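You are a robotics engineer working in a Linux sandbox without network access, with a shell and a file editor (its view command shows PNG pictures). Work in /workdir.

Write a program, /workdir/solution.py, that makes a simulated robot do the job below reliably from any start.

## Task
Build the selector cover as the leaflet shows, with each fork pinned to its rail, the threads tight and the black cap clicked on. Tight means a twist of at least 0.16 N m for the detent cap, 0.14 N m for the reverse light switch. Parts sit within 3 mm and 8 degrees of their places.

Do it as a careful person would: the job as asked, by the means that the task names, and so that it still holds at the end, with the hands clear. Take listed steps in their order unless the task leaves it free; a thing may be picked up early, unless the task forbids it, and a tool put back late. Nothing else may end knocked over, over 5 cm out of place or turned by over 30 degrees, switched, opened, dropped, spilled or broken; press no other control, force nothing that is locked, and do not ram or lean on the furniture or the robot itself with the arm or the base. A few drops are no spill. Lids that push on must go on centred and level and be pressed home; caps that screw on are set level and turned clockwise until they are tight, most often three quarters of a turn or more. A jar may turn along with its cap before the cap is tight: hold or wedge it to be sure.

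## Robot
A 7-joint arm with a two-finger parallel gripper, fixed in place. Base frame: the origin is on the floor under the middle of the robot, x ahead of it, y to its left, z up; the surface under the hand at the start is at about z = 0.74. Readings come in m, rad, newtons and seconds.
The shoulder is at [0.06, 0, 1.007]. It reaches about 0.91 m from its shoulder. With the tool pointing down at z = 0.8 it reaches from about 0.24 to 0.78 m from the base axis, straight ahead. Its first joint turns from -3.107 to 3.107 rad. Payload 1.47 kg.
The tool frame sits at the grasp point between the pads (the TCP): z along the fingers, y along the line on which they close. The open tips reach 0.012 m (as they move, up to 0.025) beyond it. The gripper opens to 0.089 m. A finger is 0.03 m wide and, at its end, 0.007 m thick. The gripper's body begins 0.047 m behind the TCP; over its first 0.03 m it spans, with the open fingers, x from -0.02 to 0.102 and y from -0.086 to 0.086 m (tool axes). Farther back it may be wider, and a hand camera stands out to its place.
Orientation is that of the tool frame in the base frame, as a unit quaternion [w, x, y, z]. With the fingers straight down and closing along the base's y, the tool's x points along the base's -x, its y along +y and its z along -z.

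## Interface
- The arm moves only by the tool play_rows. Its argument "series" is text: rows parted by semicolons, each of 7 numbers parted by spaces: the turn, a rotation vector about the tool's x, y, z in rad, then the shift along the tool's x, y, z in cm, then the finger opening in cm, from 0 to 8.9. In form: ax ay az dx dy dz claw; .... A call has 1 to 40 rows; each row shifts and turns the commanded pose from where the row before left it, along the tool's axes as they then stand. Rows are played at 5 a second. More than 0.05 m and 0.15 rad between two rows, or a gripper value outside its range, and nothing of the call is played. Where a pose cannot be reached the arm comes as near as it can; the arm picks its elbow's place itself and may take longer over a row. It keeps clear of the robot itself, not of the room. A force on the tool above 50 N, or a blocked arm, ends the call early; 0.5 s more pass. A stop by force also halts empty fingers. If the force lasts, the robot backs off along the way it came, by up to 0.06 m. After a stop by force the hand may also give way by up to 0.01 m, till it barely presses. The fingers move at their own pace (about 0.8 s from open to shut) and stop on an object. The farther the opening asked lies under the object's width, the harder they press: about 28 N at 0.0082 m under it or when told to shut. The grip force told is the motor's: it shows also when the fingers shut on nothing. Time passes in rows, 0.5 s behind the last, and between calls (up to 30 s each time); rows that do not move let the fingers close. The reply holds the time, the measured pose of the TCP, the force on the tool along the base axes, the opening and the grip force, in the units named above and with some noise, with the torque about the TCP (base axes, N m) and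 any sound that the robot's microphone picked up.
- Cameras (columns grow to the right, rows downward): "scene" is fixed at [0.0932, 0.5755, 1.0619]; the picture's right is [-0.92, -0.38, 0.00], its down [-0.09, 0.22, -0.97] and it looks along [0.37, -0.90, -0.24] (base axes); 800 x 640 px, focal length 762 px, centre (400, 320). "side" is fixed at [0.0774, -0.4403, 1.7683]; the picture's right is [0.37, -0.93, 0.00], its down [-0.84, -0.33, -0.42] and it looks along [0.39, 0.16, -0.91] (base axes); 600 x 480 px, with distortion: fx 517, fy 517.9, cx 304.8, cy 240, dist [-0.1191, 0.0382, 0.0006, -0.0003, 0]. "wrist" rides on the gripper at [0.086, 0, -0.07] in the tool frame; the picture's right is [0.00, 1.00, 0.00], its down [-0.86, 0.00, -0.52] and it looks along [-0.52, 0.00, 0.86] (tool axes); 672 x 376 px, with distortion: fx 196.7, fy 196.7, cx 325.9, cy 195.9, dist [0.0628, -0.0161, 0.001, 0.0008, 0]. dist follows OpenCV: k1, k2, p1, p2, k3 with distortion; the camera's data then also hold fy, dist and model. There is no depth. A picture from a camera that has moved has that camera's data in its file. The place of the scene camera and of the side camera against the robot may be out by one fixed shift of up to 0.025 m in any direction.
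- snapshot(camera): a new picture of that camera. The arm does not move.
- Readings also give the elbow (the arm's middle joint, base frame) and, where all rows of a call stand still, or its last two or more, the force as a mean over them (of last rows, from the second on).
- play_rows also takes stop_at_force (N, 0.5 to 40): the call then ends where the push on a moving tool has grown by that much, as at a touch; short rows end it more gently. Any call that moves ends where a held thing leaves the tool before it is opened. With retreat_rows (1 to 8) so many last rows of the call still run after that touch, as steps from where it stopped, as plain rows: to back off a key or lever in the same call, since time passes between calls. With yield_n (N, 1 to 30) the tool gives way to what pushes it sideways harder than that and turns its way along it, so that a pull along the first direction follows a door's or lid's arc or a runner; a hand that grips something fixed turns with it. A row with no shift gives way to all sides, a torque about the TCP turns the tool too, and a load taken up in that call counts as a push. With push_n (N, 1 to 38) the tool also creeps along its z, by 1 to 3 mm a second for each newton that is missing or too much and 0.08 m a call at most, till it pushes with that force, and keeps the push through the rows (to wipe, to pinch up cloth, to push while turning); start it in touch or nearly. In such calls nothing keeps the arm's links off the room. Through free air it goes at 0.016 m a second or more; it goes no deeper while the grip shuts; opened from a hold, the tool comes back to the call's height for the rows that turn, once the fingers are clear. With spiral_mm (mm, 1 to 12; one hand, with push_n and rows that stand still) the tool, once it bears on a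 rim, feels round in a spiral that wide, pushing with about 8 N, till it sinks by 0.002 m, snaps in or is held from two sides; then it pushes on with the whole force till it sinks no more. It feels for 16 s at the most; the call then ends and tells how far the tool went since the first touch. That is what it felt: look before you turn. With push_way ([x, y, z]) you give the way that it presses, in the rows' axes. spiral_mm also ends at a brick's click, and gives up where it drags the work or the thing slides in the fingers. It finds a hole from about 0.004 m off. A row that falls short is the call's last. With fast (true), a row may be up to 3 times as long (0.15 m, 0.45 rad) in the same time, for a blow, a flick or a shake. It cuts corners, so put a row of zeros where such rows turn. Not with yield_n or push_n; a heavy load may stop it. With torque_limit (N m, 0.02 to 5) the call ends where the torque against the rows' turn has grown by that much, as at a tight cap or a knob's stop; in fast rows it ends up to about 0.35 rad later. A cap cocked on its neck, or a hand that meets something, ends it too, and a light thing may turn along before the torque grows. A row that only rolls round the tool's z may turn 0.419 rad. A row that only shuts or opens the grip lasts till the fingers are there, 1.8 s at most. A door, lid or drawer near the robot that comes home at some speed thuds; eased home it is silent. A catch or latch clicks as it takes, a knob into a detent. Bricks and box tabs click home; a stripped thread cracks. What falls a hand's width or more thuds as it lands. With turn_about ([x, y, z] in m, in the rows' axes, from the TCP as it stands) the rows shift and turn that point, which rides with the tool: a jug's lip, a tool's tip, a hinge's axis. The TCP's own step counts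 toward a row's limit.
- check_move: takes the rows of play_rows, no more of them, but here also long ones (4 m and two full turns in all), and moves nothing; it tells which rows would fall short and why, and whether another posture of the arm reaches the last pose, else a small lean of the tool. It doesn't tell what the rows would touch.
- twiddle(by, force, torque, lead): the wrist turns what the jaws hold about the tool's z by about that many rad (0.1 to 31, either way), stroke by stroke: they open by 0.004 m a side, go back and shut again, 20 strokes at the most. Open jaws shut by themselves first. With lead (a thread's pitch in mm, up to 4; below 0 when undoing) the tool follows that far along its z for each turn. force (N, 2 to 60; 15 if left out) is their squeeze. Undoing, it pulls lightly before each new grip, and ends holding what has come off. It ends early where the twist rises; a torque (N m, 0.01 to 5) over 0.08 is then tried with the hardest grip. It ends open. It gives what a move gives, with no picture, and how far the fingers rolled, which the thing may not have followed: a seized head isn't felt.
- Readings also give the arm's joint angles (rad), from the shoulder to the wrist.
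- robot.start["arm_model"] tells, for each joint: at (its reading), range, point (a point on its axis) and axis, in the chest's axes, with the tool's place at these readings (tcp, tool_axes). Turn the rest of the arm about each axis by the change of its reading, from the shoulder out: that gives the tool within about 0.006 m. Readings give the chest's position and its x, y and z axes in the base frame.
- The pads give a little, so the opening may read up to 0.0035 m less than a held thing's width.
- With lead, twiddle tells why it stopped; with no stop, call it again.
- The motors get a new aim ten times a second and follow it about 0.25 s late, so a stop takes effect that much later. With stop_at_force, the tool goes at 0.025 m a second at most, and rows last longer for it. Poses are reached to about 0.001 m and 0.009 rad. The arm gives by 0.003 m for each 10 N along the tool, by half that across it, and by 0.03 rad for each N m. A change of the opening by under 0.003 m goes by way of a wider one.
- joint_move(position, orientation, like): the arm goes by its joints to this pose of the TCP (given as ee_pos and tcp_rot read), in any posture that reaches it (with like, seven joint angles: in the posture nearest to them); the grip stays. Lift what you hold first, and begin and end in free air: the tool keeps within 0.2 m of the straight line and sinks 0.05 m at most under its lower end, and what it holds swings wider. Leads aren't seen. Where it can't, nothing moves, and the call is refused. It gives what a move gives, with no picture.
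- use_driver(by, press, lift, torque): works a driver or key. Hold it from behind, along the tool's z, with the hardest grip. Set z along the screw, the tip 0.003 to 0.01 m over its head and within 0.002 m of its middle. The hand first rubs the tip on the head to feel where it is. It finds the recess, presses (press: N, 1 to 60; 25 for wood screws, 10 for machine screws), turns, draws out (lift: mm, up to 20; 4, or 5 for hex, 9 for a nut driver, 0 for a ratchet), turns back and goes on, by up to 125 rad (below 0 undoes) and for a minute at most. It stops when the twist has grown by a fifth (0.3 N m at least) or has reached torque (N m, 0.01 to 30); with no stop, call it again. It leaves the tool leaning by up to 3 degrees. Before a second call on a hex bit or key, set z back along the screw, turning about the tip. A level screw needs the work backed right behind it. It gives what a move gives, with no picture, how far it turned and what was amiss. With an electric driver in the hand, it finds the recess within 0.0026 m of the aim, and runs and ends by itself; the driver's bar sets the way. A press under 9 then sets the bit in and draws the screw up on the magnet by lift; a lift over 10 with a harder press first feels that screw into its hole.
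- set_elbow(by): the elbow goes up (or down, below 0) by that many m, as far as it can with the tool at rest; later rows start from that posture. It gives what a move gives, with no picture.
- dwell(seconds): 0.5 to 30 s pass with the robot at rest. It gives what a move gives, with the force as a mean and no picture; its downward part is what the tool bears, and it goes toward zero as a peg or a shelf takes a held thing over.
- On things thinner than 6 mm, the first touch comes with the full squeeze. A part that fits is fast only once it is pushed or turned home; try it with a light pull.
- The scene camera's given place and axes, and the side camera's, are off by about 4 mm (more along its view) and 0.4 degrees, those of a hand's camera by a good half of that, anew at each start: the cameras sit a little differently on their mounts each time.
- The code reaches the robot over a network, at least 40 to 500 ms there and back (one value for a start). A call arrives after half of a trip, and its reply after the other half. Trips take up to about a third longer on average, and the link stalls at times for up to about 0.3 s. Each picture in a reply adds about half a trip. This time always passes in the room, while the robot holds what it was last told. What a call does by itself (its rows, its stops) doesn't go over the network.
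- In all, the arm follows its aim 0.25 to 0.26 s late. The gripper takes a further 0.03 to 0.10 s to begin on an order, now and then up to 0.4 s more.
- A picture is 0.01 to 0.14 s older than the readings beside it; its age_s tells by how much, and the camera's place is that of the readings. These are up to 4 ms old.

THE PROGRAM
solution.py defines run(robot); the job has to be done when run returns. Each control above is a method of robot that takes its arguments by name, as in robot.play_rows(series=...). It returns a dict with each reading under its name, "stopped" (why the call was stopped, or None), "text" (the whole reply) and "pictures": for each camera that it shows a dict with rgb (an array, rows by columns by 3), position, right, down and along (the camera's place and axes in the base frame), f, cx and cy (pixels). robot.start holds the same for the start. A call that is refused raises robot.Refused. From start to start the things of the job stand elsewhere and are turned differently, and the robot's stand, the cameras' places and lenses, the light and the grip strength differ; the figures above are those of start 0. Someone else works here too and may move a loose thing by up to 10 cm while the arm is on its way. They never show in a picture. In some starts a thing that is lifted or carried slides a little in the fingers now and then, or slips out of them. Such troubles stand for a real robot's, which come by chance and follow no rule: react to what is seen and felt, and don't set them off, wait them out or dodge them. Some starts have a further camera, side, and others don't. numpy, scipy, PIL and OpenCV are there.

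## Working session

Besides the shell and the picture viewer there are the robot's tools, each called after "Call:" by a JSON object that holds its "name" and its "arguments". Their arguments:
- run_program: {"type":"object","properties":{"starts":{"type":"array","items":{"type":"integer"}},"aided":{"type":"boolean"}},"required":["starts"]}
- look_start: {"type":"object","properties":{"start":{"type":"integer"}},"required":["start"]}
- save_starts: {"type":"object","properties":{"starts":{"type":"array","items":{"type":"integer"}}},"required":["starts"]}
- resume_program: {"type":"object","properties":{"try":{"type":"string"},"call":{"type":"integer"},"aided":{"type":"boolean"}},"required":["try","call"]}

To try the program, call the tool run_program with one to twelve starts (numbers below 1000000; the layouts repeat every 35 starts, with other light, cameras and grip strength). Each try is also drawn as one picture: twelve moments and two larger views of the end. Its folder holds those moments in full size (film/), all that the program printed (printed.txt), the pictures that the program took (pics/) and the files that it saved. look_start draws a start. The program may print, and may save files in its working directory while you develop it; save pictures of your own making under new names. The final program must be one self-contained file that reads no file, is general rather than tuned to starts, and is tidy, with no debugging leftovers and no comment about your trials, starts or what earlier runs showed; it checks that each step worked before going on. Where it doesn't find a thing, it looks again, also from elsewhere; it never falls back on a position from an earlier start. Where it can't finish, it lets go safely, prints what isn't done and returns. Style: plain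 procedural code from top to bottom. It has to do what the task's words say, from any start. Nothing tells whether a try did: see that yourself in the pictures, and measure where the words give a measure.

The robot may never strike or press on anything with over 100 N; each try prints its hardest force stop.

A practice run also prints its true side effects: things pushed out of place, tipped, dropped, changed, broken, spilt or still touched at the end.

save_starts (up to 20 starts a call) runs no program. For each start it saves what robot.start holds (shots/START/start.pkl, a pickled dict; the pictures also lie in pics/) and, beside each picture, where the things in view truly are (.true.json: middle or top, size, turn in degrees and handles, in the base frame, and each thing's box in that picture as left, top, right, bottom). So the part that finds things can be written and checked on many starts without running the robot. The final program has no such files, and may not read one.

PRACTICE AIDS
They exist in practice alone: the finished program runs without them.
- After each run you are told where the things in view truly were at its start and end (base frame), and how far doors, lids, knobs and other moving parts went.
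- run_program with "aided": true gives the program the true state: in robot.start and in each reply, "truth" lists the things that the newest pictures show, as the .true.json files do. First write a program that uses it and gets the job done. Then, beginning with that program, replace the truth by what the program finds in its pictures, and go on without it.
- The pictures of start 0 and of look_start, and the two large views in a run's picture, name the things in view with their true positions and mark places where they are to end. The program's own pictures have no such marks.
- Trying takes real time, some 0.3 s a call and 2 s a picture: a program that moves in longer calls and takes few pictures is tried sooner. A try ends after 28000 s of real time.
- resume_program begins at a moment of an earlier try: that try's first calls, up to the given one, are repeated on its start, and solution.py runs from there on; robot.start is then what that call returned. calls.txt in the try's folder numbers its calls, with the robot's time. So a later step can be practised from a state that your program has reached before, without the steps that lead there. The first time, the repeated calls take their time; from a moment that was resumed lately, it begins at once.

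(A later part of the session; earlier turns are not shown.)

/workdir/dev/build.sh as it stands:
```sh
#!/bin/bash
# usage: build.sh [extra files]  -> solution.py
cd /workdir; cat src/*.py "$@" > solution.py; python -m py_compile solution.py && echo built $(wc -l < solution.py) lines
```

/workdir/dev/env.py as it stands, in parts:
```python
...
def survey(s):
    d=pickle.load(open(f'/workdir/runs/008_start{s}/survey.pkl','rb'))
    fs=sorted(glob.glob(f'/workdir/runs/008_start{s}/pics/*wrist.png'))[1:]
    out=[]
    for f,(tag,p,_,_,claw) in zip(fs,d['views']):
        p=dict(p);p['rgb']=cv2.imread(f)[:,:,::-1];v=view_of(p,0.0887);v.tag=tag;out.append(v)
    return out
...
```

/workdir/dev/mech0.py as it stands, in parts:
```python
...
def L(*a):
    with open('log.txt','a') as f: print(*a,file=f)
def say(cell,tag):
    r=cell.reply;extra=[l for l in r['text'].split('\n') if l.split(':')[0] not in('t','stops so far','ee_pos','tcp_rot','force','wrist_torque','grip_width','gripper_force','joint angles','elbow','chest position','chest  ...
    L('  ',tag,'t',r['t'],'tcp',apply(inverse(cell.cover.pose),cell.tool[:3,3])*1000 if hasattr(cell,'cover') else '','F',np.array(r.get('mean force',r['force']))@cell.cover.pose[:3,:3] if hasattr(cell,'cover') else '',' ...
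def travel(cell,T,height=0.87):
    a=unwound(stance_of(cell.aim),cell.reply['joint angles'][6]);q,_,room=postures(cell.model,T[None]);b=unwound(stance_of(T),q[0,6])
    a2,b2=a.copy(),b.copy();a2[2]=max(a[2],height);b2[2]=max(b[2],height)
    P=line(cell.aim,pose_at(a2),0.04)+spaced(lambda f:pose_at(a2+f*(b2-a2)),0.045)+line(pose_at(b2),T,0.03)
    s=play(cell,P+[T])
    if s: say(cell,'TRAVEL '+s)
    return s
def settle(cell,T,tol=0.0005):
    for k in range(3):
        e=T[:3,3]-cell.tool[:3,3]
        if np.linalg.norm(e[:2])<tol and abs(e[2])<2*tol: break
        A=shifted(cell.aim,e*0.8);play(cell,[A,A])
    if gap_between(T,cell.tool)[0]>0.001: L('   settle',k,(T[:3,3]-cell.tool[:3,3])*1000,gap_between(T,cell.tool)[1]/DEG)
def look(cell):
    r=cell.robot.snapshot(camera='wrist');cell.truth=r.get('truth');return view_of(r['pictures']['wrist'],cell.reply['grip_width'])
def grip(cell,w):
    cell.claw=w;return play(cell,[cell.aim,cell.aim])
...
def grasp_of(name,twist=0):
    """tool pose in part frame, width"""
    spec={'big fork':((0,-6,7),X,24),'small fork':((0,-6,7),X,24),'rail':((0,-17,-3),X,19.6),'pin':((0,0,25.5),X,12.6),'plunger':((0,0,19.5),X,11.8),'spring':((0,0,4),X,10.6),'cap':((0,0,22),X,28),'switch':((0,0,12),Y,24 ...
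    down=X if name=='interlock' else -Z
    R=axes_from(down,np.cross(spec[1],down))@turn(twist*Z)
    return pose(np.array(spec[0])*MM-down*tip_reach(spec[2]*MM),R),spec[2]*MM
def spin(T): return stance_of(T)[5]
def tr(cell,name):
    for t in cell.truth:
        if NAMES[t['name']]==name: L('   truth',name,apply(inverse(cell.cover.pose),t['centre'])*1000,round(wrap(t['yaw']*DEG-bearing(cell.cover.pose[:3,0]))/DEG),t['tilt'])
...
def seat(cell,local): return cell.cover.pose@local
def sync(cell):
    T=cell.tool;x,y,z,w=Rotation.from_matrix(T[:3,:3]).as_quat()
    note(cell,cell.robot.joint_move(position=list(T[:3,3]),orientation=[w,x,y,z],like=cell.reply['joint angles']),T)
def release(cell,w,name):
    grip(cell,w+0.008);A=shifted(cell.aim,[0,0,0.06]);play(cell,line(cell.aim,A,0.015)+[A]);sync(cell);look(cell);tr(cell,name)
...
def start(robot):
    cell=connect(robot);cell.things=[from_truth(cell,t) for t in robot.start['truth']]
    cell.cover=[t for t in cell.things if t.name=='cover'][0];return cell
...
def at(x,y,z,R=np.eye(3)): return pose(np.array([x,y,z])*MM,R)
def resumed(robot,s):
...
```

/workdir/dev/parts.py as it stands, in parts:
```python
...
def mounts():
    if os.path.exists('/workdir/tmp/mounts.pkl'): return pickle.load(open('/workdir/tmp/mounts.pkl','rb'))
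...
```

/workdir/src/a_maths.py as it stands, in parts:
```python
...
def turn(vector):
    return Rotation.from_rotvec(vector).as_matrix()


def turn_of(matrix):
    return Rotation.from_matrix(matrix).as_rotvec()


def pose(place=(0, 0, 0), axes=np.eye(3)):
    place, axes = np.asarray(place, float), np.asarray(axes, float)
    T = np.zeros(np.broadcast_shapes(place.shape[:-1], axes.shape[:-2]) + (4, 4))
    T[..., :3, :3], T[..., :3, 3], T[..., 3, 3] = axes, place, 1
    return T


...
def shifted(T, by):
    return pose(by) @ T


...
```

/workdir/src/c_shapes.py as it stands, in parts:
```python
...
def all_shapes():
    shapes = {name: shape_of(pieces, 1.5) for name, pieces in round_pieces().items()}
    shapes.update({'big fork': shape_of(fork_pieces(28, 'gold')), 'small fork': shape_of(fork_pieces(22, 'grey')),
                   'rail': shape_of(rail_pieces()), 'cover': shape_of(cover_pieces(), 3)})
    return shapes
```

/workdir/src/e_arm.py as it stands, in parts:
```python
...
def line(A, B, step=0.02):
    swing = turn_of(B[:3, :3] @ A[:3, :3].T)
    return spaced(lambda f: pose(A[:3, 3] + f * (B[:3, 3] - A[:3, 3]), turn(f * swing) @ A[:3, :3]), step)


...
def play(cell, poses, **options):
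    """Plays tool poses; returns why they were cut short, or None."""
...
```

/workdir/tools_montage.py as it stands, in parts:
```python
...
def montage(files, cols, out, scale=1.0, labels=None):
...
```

```bash
cd /workdir; cat $(ls -d runs/* | tail -1)/log.txt | grep -v "inhand\|  cover\|lift" | cut -c1-420
```

```text
cap fit 0.54 [-0.21  0.76  0.04] [-0.01 -0.04  0.04]
   lowered t 446.1 tcp [-33.73  50.23 109.4 ] F [-0.08  0.35  1.9 ] w 0.0283 17.9 q3 0.333 ["stopped in row 20: the force on the tool changed by as much as was asked; the commanded pose now lies on the row's line, as far along as the tool got"]
   short by [0.36 0.23 0.44]
   truth cap [-33.71  50.01  78.  ] 2 0
   truth cap [158.64 154.93  19.  ] 43 0
   twiddle t 486.5 tcp [-34.16  49.65 107.1 ] F [ 0.2  -0.03 -0.17] w 0.0437 0.0 q3 0.009 ['fingers rolled: 12.008', 'strokes: 5']
   truth cap [-33.71  50.01  75.  ] 34 0
   truth cap [158.64 154.93  19.  ] 43 0
   twiddle t 539.5 tcp [-33.16  51.73 108.6 ] F [ 0.05 -0.14  0.01] w 0.0437 0.0 q3 -0.065 ['fingers rolled: 12.008', 'strokes: 5']
   truth cap [-33.71  50.01  73.  ] 6 0
   truth cap [158.64 154.93  19.  ] 43 0
   twiddle t 597.7 tcp [-33.27  49.74 110.9 ] F [ 0.07 -0.13  0.12] w 0.0437 0.1 q3 -0.061 ['fingers rolled: 12.008', 'strokes: 5']
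   truth cap [-33.71  50.01  73.  ] 2 0
   truth cap [158.64 154.93  19.  ] 43 0
t: 597.7
ee_pos: [0.4985, -0.0269, 0.8509]
tcp_rot: [-0.001, 0.86, -0.511, -0.003]
force: [-0.6, -0.3, 0.5]
mean force: [-0.11, 0.1, 0.12]
wrist_torque: [-0.01, 0.0, -0.01]
grip_width: 0.0437
gripper_force: 0.1
joint angles: [-0.003, 0.073, -0.061, 2.316, 0.012, 0.756, 0.998]
elbow: [0.1324, -0.0022, 1.2919]
chest position: [0.0002, -0.0, 1.0072]
chest axes: [[1.0, 0.0, 0.0], [0.0, 1.0, 0.0], [0.0, 0.0, 1.0]]
stops so far: 1, the hardest at 52 N
fingers rolled: 12.008
strokes: 5
['stopped', 'text', 't', 'ee_pos', 'tcp_rot', 'force', 'mean force', 'wrist_torque', 'grip_width', 'gripper_force', 'joint angles', 'elbow', 'chest position', 'chest axes', 'stops so far', 'fingers rolled', 'strokes', 'truth', 'pictures']
   truth cap [-33.71  50.01  73.  ] 2 0
   truth cap [158.64 154.93  19.  ] 43 0
cap fit 0.5 [ 0.25  0.47 -0.11] [ 0.   -0.    0.08]
   lowered t 629.1 tcp [ 33.68  51.24 105.3 ] F [0.67 2.63 0.2 ] w 0.0289 17.9 q3 -0.049 ["stopped in row 21: the force on the tool changed by as much as was asked; the commanded pose now lies on the row's line, as far along as the tool got"]
   short by [-0.31  1.23 -3.41]
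   roll t 635.8 tcp [ 32.5   50.09 105.1 ] F [3.72 2.23 6.  ] w 0.0287 22.4 q3 -0.126 []
      q7 -0.988 [-0.06, 0.08, 0.01]
   roll t 637.9 tcp [ 32.27  51.77 104.4 ] F [2.87 3.94 4.4 ] w 0.0287 21.6 q3 -0.072 []
      q7 0.007 [-0.11, 0.06, 0.04]
   roll t 640.0 tcp [ 33.95  52.53 104.1 ] F [5.35 5.15 5.5 ] w 0.0287 21.7 q3 -0.021 []
      q7 0.997 [-0.17, 0.11, 0.04]
   roll t 642.1 tcp [ 34.83  51.45 103.5 ] F [5.69 3.2  5.8 ] w 0.0287 21.5 q3 0.035 []
      q7 2.002 [-0.16, 0.08, 0.03]
   roll t 650.0 tcp [ 32.59  50.05 100.8 ] F [2.49 0.67 5.7 ] w 0.0289 21.5 q3 -0.129 []
      q7 -1.0 [-0.01, 0.1, 0.05]
   roll t 652.1 tcp [ 32.46  51.7  100.4 ] F [4.23 3.01 6.9 ] w 0.0289 22.1 q3 -0.08 []
      q7 0.002 [-0.07, 0.07, 0.04]
   roll t 654.2 tcp [ 33.7   52.73 100.1 ] F [3.83 5.08 5.9 ] w 0.0289 22.7 q3 -0.033 []
      q7 1.0 [-0.18, 0.09, 0.04]
   roll t 656.4 tcp [34.93 51.73 99.1 ] F [8.38 4.11 6.  ] w 0.0289 21.8 q3 0.016 []
      q7 1.997 [-0.2, 0.12, 0.04]
   roll t 664.3 tcp [32.3  49.84 96.1 ] F [ 2.62 -1.84  6.6 ] w 0.0284 22.6 q3 -0.124 []
      q7 -0.991 [-0.02, 0.05, -0.02]
   roll t 666.5 tcp [32.27 51.77 95.7 ] F [0.55 3.74 4.6 ] w 0.0284 21.2 q3 -0.084 []
      q7 0.01 [0.02, 0.02, 0.02]
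   roll t 668.6 tcp [33.61 52.77 95.  ] F [5.49 6.38 3.3 ] w 0.0284 21.8 q3 -0.044 []
      q7 1.009 [-0.17, 0.0, 0.03]
   roll t 670.7 tcp [34.11 50.97 94.1 ] F [6.89 0.72 7.4 ] w 0.0284 21.9 q3 0.0 []
      q7 2.005 [-0.1, 0.1, 0.01]
   roll t 678.6 tcp [32.17 49.78 90.3 ] F [2.88 0.84 4.9 ] w 0.029 22.0 q3 -0.122 []
      q7 -1.0 [-0.03, 0.03, 0.05]
   roll t 680.7 tcp [32.03 51.97 90.1 ] F [1.91 3.66 5.2 ] w 0.029 21.8 q3 -0.089 []
      q7 0.007 [-0.02, 0.05, 0.01]
   roll t 683.0 tcp [33.77 52.92 89.6 ] F [7.82 6.03 7.8 ] w 0.029 22.0 q3 -0.056 []
      q7 1.007 [-0.12, 0.09, 0.06]
   roll t 685.1 tcp [34.93 51.73 88.8 ] F [7.73 3.51 6.5 ] w 0.029 21.8 q3 -0.024 []
      q7 1.998 [-0.16, 0.1, 0.02]
   roll t 693.4 tcp [32.55 49.96 86.8 ] F [4.94 0.92 7.4 ] w 0.0289 22.0 q3 -0.12 []
      q7 -0.993 [-0.01, 0.1, 0.03]
   roll t 695.4 tcp [32.02 51.65 86.6 ] F [1.64 3.23 5.  ] w 0.0289 21.8 q3 -0.093 []
      q7 0.007 [-0.01, 0.03, 0.0]
   roll t 697.5 tcp [33.88 51.49 86.4 ] F [7.41 3.52 7.9 ] w 0.0289 22.3 q3 -0.061 []
      q7 1.009 [-0.09, 0.1, 0.22]
   roll t 699.7 tcp [32.01 49.09 85.7 ] F [-0.16  0.7   3.4 ] w 0.0289 21.8 q3 -0.03 []
      q7 1.998 [0.06, 0.18, 0.16]
   truth cap [-33.89  51.1   73.  ] 2 0
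   truth cap [34.46 51.06 73.  ] 1 0
switch fit 0.6 [ 0.12  0.73 -0.06] [ 0.01  0.01 -0.08]
   lowered t 733.3 tcp [-89.99 -36.7   60.3 ] F [0.92 2.43 0.6 ] w 0.0239 21.6 q3 -0.04 ["stopped in row 12: the force on the tool changed by as much as was asked; the commanded pose now lies on the row's line, as far along as the tool got"]
   short by [ 0.05  1.38 -6.36]
   truth switch [-90.22 -37.58  44.  ] 0 0
   twiddle t 780.9 tcp [-90.09 -37.52  58.7 ] F [ 0.13 -0.13  0.06] w 0.0372 0.1 q3 -0.059 ['fingers rolled: 12.008', 'strokes: 5']
   truth switch [-90.22 -37.58  41.  ] 32 0
   twiddle t 817.4 tcp [-90.05 -37.42  57.6 ] F [-0.19  0.16  0.01] w 0.0372 0.0 q3 -0.361 ['fingers rolled: 6.615', 'strokes: 5', 'stopped: the twist at the wrist rose to the torque asked for']
   truth switch [-90.22 -37.58  40.  ] 0 0
   truth switch [-90.22 -37.58  40.  ] 0 0
breather fit 0.55 [-0.01  0.54 -0.1 ] [-0.    0.01  0.05]
   lowered t 846.9 tcp [ 91.03 -37.87  56.1 ] F [-1.11 -0.97  0.4 ] w 0.02 17.2 q3 -0.25 ["stopped in row 11: the force on the tool changed by as much as was asked; the commanded pose now lies on the row's line, as far along as the tool got"]
   short by [0.72 0.13 0.85]
   push t 850.6 tcp [ 89.27 -37.42  49.  ] F [ 2.49 -3.13 12.7 ] w 0.02 17.5 q3 -0.253 ['heard: snap']
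   truth breather [ 90.51 -37.24  34.  ] 0 0
```

```bash
cd /workdir
tail -1 runs/013_start23/calls.txt
cat > dev/m1.py <<'E'
def roll(cell,by,step=0.2): return [cell.aim@pose(axes=turn(Z*a)) for a in np.linspace(0,by,int(abs(by)/step)+2)[1:]]
def run(robot):
    cell=resumed(robot,23)
    for name,local,Q,n in(('cap',at(34.3,51,54),8,14),('switch',at(-90,-37.5,20),6,30)):
        T=seat(cell,local);best=min((abs(spin(T@grasp_of(name,tw)[0])),tw) for tw in np.arange(Q)*2*np.pi/Q)
        G,w=grasp_of(name,best[1]);cell.claw=w+0.012;travel(cell,shifted(T@G,[0,0,0.03]));sync(cell);play(cell,line(cell.aim,T@G,0.01)+[T@G]);settle(cell,T@G);grip(cell,0.0)
        R0=cell.tool[:3,:3];out=[]
        for k in range(8):
            play(cell,roll(cell,-0.05)+[cell.aim@pose(axes=turn(Z*-0.05))]);out.append((turn_of(R0.T@cell.tool[:3,:3])[2],cell.reply['wrist_torque'][2]))
        L(name,'back',' '.join('%.2f:%.2f'%o for o in out));look(cell);tr(cell,name);out=[]
        for k in range(n):
            play(cell,roll(cell,0.05)+[cell.aim@pose(axes=turn(Z*0.05))]);out.append((turn_of(R0.T@cell.tool[:3,:3])[2],cell.reply['wrist_torque'][2],cell.reply['grip_width']*1000))
            if 'heard' in cell.reply['text']: say(cell,'sound %d'%k)
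        L(name,'fwd',' '.join('%.2f:%.2f(%.1f)'%o for o in out),cell.reply['gripper_force']);look(cell);tr(cell,name);release(cell,w,name)
E
dev/build.sh dev/mech0.py dev/m1.py
```

```text
386 855.3 s snapshot
built 641 lines
```

Call:
{"name": "resume_program", "arguments": {"try": "013_start23", "call": 386, "aided": true}}

```text
start 23: the program crashed; ended at 889 s after 14 calls; force stops 0; side effects: selector cap1 is still touched; picture: runs/014_start23/film.png
truly, at the start (base frame, m): selector cover middle [0.45, 0.008, 0.771], turned -160.0 degrees; big shift fork middle [0.677, 0.029, 0.771], turned 166.0 degrees; selector rail middle [0.454, 0.434, 0.754], turned 22.0 degrees; fork pin middle [0.318, 0.191, 0.757], turned -12.0 degrees; detent plunger middle [0.618, 0.169, 0.759], turned 11.0 degrees; detent spring middle [0.673, 0.169, 0.748], turned -109.0 degrees; small shift fork middle [0.57, -0.149, 0.778], turned -134.0 degrees; selector rail middle [0.489, -0.345, 0.763], turned -90.0 degrees; fork pin middle [0.419, 0.142, 0.757], turned 32.0 degrees; detent plunger middle [0.505, -0.416, 0.759], turned -141.0 degrees; detent spring middle [0.509, -0.17, 0.758], turned 145.0 degrees; interlock plunger middle [0.456, 0.192, 0.757], turned 0.0 degrees; detent cap middle [0.655, 0.324, 0.759], turned 167.0 degrees; detent cap middle [0.356, -0.193, 0.759], turned -116.0 degrees; reverse light switch middle [0.511, -0.235, 0.77], turned -30.0 degrees; breather cap middle [0.627, -0.305, 0.747], turned 159.0 degrees
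truly, at the end (base frame, m): selector cover middle [0.45, 0.008, 0.771], turned -160.0 degrees; big shift fork middle [0.665, 0.022, 0.771], turned 101.0 degrees; selector rail middle [0.463, 0.072, 0.78], turned -157.0 degrees; fork pin middle [0.468, 0.055, 0.797], turned 173.0 degrees; small shift fork middle [0.411, 0.005, 0.798], turned -160.0 degrees; selector rail middle [0.381, 0.097, 0.778], turned -160.0 degrees; fork pin middle [0.413, 0.099, 0.757], turned -51.0 degrees; interlock plunger middle [0.454, 0.193, 0.757], turned -2.0 degrees; detent cap middle [0.499, -0.027, 0.813], turned -159.0 degrees; detent cap middle [0.435, -0.051, 0.813], turned -153.0 degrees; reverse light switch middle [0.521, 0.075, 0.78], turned 151.0 degrees; breather cap middle [0.352, 0.012, 0.774], turned -159.0 degrees; second grey parts board middle [0.488, -0.255, 0.753], turned -90.0 degrees; first grey parts board middle [0.487, 0.292, 0.753], turned -92.0 degrees
Traceback (most recent call last):
  File "solution.py", line 637, in run
    L(name,'back',' '.join('%.2f:%.2f'%o for o in out));look(cell);tr(cell,name);out=[]
                                                                   ~~^^^^^^^^^^^
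  File "solution.py", line 573, in tr
    if NAMES[t['name']]==name: L('   truth',name,apply(inverse(cell.cover.pose),t['centre'])*1000,round(wrap(t['yaw']*DEG-bearing(cell.cover.pose[:3,0]))/DEG),t['tilt'])
       ~~~~~^^^^^^^^^^^
KeyError: 'second grey parts board'
```

```bash
cd /workdir; cat $(ls -d runs/* | tail -1)/log.txt | cut -c1-720
```

```text
cap back -0.04:-0.18 -0.09:-0.18 -0.14:-0.13 -0.19:-0.12 -0.24:-0.21 -0.29:-0.24 -0.34:-0.16 -0.39:-0.14
   truth cap [-33.58  50.39  73.  ] 0 0
   truth cap [34.77 50.36 73.  ] 6 0
```

```bash
cd /workdir; sed -i "s/if NAMES\[t\['name'\]\]==name/if NAMES.get(t['name'])==name/; s/for t in robot.start\['truth'\]\]/for t in robot.start['truth'] if t['name'] in NAMES]/" dev/mech0.py; sed -i "s/('switch',at(-90,-37.5,20),6,30)/('switch',at(-90,-37.5,20,turn(-49*DEG*Z)),6,45)/" dev/m1.py; dev/build.sh dev/mech0.py dev/m1.py
```

```text
built 641 lines
```

Call:
{"name": "resume_program", "arguments": {"try": "013_start23", "call": 386, "aided": true}}

```text
start 23: the program ran to its end; ended at 983 s after 100 calls; force stops 0; side effects: none; picture: runs/015_start23/film.png
truly, at the start (base frame, m): selector cover middle [0.45, 0.008, 0.771], turned -160.0 degrees; big shift fork middle [0.677, 0.029, 0.771], turned 166.0 degrees; selector rail middle [0.454, 0.434, 0.754], turned 22.0 degrees; fork pin middle [0.318, 0.191, 0.757], turned -12.0 degrees; detent plunger middle [0.618, 0.169, 0.759], turned 11.0 degrees; detent spring middle [0.673, 0.169, 0.748], turned -109.0 degrees; small shift fork middle [0.57, -0.149, 0.778], turned -134.0 degrees; selector rail middle [0.489, -0.345, 0.763], turned -90.0 degrees; fork pin middle [0.419, 0.142, 0.757], turned 32.0 degrees; detent plunger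 middle [0.505, -0.416, 0.759], turned -141.0 degrees; detent spring middle [0.509, -0.17, 0.758], turned 145.0 degrees; interlock plunger middle [0.456, 0.192, 0.757], turned 0.0 degrees; detent cap middle [0.655, 0.324, 0.759], turned 167.0 degrees; detent cap middle [0.356, -0.193, 0.759], turned -116.0 degrees; reverse light switch middle [0.511, -0.235, 0.77], turned -30.0 degrees; breather cap middle [0.627, -0.305, 0.747], turned 159.0 degrees
truly, at the end (base frame, m): selector cover middle [0.45, 0.008, 0.771], turned -160.0 degrees; big shift fork middle [0.665, 0.022, 0.771], turned 101.0 degrees; selector rail middle [0.463, 0.072, 0.78], turned -157.0 degrees; fork pin middle [0.468, 0.055, 0.797], turned 172.0 degrees; small shift fork middle [0.411, 0.005, 0.798], turned -160.0 degrees; selector rail middle [0.381, 0.097, 0.778], turned -160.0 degrees; fork pin middle [0.413, 0.099, 0.757], turned -51.0 degrees; interlock plunger middle [0.454, 0.193, 0.757], turned -2.0 degrees; detent cap middle [0.499, -0.027, 0.813], turned -159.0 degrees; detent cap middle [0.435, -0.051, 0.813], turned -153.0 degrees; reverse light switch middle [0.521, 0.075, 0.78], turned 151.0 degrees; breather cap middle [0.352, 0.012, 0.774], turned -160.0 degrees; first grey parts board middle [0.487, 0.292, 0.753], turned -92.0 degrees; second grey parts board middle [0.488, -0.255, 0.753], turned -90.0 degrees; selector leaflet middle [0.879, 0.079, 0.873], turned -92.0 degrees
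```

```bash
cd /workdir; cat $(ls -d runs/* | tail -1)/log.txt | cut -c1-920
```

```text
   settle 2 [-0.64 -0.63  1.01] 0.2643697937374523
cap back -0.04:-0.16 -0.09:-0.15 -0.14:-0.15 -0.19:-0.21 -0.24:-0.16 -0.29:-0.21 -0.35:-0.15 -0.39:-0.11
   truth cap [-33.58  50.39  73.  ] 0 0
   truth cap [34.77 50.36 73.  ] 6 0
cap fwd -0.36:0.13(28.9) -0.30:0.11(28.4) -0.26:0.08(28.4) -0.20:0.08(28.4) -0.16:0.19(28.9) -0.10:0.12(28.9) -0.06:0.09(28.7) -0.01:0.14(28.7) 0.04:0.21(28.7) 0.09:0.18(28.7) 0.15:0.17(28.9) 0.20:0.12(28.5) 0.25:0.08(28.5) 0.29:0.12(28.5) 21.7
   truth cap [-33.58  50.39  73.  ] 0 0
   truth cap [34.77 50.36 73.  ] 6 0
   truth cap [-33.58  50.39  73.  ] 0 0
   truth cap [34.77 50.36 73.  ] 6 0
switch back -0.04:-0.22 -0.09:-0.25 -0.14:-0.21 -0.19:-0.17 -0.24:-0.16 -0.30:-0.16 -0.35:-0.10 -0.40:-0.09
   truth switch [-90.03 -37.37  40.  ] -28 0
switch fwd -0.36:0.09(23.8) -0.31:0.06(23.8) -0.25:0.16(23.8) -0.21:0.17(23.8) -0.16:0.17(23.8) -0.11:0.22(23.8) -0.06:0.26(23.8) -0.01:0.21(23.8) 0.04:0.40(24.5) 0.08:0.42(25.0) 0.14:0.43(25.5) 0.19:0.39(25.9) 0.24:0.34(26.5) 0.29:0.38(26.9) 0.34:0.31(27.2) 0.39:0.24(27.2) 0.44:0.25(27.6) 0.49:0.22(27.6) 0.54:0.16(27.6) 0.60:0.18(27.6) 0.64:0.15(27.6) 0.69:0.08(27.2) 0.74:0.04(27.2) 0.79:0.05(26.7) 0.85:-0.04(26.6) 0.89:-0.02(26.1) 0.95:-0.07(25.2) 1.00:-0.11(24.7) 1.04:0.00(24.0) 1.09:0.38(24.8) 1.13:0.44(24.8) 1.18:0.38(25.7) 1.24:0.35(26.2) 1.29:0.36(26.5) 1.34:0.35(26.8) 1.39:0.25(27.1) 1.44:0.26(27.1) 1.49:0.21(27.8) 1.54:0.21(27.8) 1.59:0.14(27.8) 1.64:0.17(27.8) 1.69:0.14(27.8) 1.75:0.08(27.4) 1.79:0.05(27.4) 1.85:0.02(26.9) 22.5
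   truth switch [-90.03 -37.37  40.  ] -50 0
   truth switch [-90.03 -37.37  40.  ] -50 0
```

```bash
cd /workdir
cat > dev/col.py <<'E'
exec(open('/workdir/dev/parts.py').read())
NAMES={'big shift fork':'big fork','small shift fork':'small fork','selector rail':'rail','fork pin':'pin','detent plunger':'plunger','detent spring':'spring','interlock plunger':'interlock','detent cap':'cap','reverse light switch':'switch','breather cap':'breather','selector cover':'cover'}
SH=all_shapes();M=mounts();ims=[]
for s in [0,1,3,8,12,13,15,17,22,28,32,33]:
    V=survey(s);ims.append(np.ascontiguousarray(V[[3,18][len(ims)%2] if s!=33 else 0].rgb[:,:,::-1]))
montage(ims,3,'tmp/a.png',scale=0.66,labels=[0,1,3,8,12,13,15,17,22,28,32,33])
E
python dev/col.py; grep -l leaflet shots/*/pics/*.true.json | wc -l
```

```text
0
```

View /workdir/tmp/a.png

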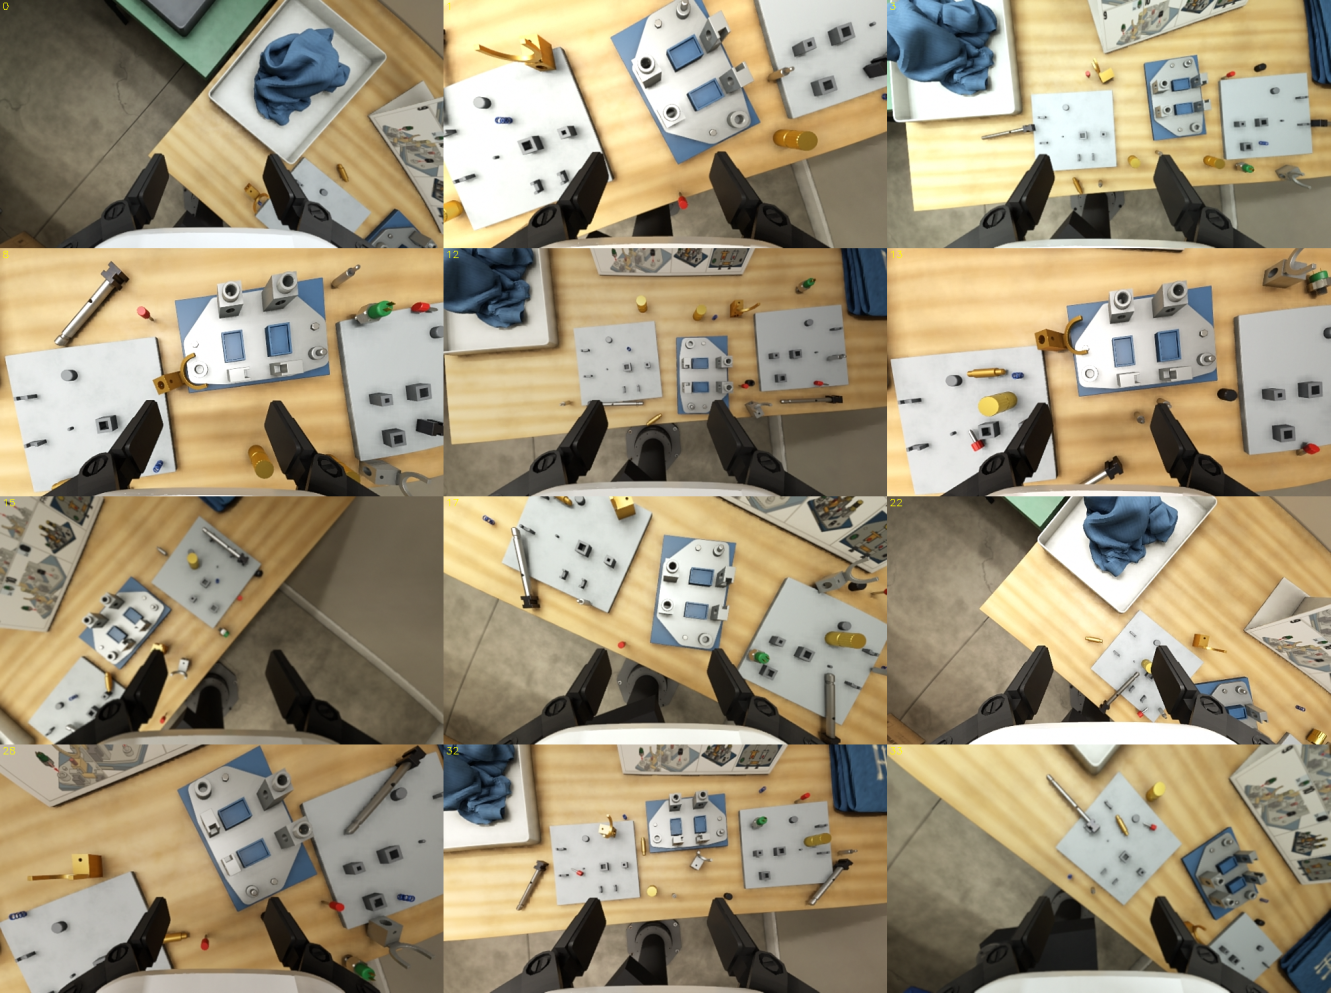

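```bash
cd /workdir; ls; wc -l src/*.py dev/*.py; ls runs | tail -30
```

```text
__pycache__
dev
pics
runs
shots
solution.py
src
start0
tmp
tools_montage.py
tools_truth.py
   78 src/a_maths.py
  117 src/b_solids.py
   83 src/c_shapes.py
  139 src/d_fitting.py
  106 src/e_arm.py
   40 dev/arm0.py
   33 dev/cam.py
   11 dev/chk.py
   13 dev/chk33.py
    6 dev/col.py
   31 dev/env.py
   19 dev/ex1.py
   26 dev/ex2.py
   38 dev/ex3.py
   29 dev/ex4.py
   33 dev/fitcover.py
   26 dev/fitparts.py
   86 dev/lib0.py
   48 dev/lib1.py
   14 dev/m1.py
  104 dev/mech0.py
   11 dev/mkmounts.py
    9 dev/odd.py
   36 dev/parts.py
   59 dev/refine.py
   11 dev/sh.py
    6 dev/v1.py
    9 dev/v2.py
   11 dev/v3.py
    6 dev/v4.py
    8 dev/vw.py
 1246 total
003_start1
004_start0
005_start0
006_start0
007_start0
007_start34
007_start6
008_start0
008_start1
008_start12
008_start13
008_start15
008_start17
008_start22
008_start28
008_start3
008_start32
008_start33
008_start8
009_start7
010_start7
011_start7
012_start23
013_start23
014_start23
015_start23
```

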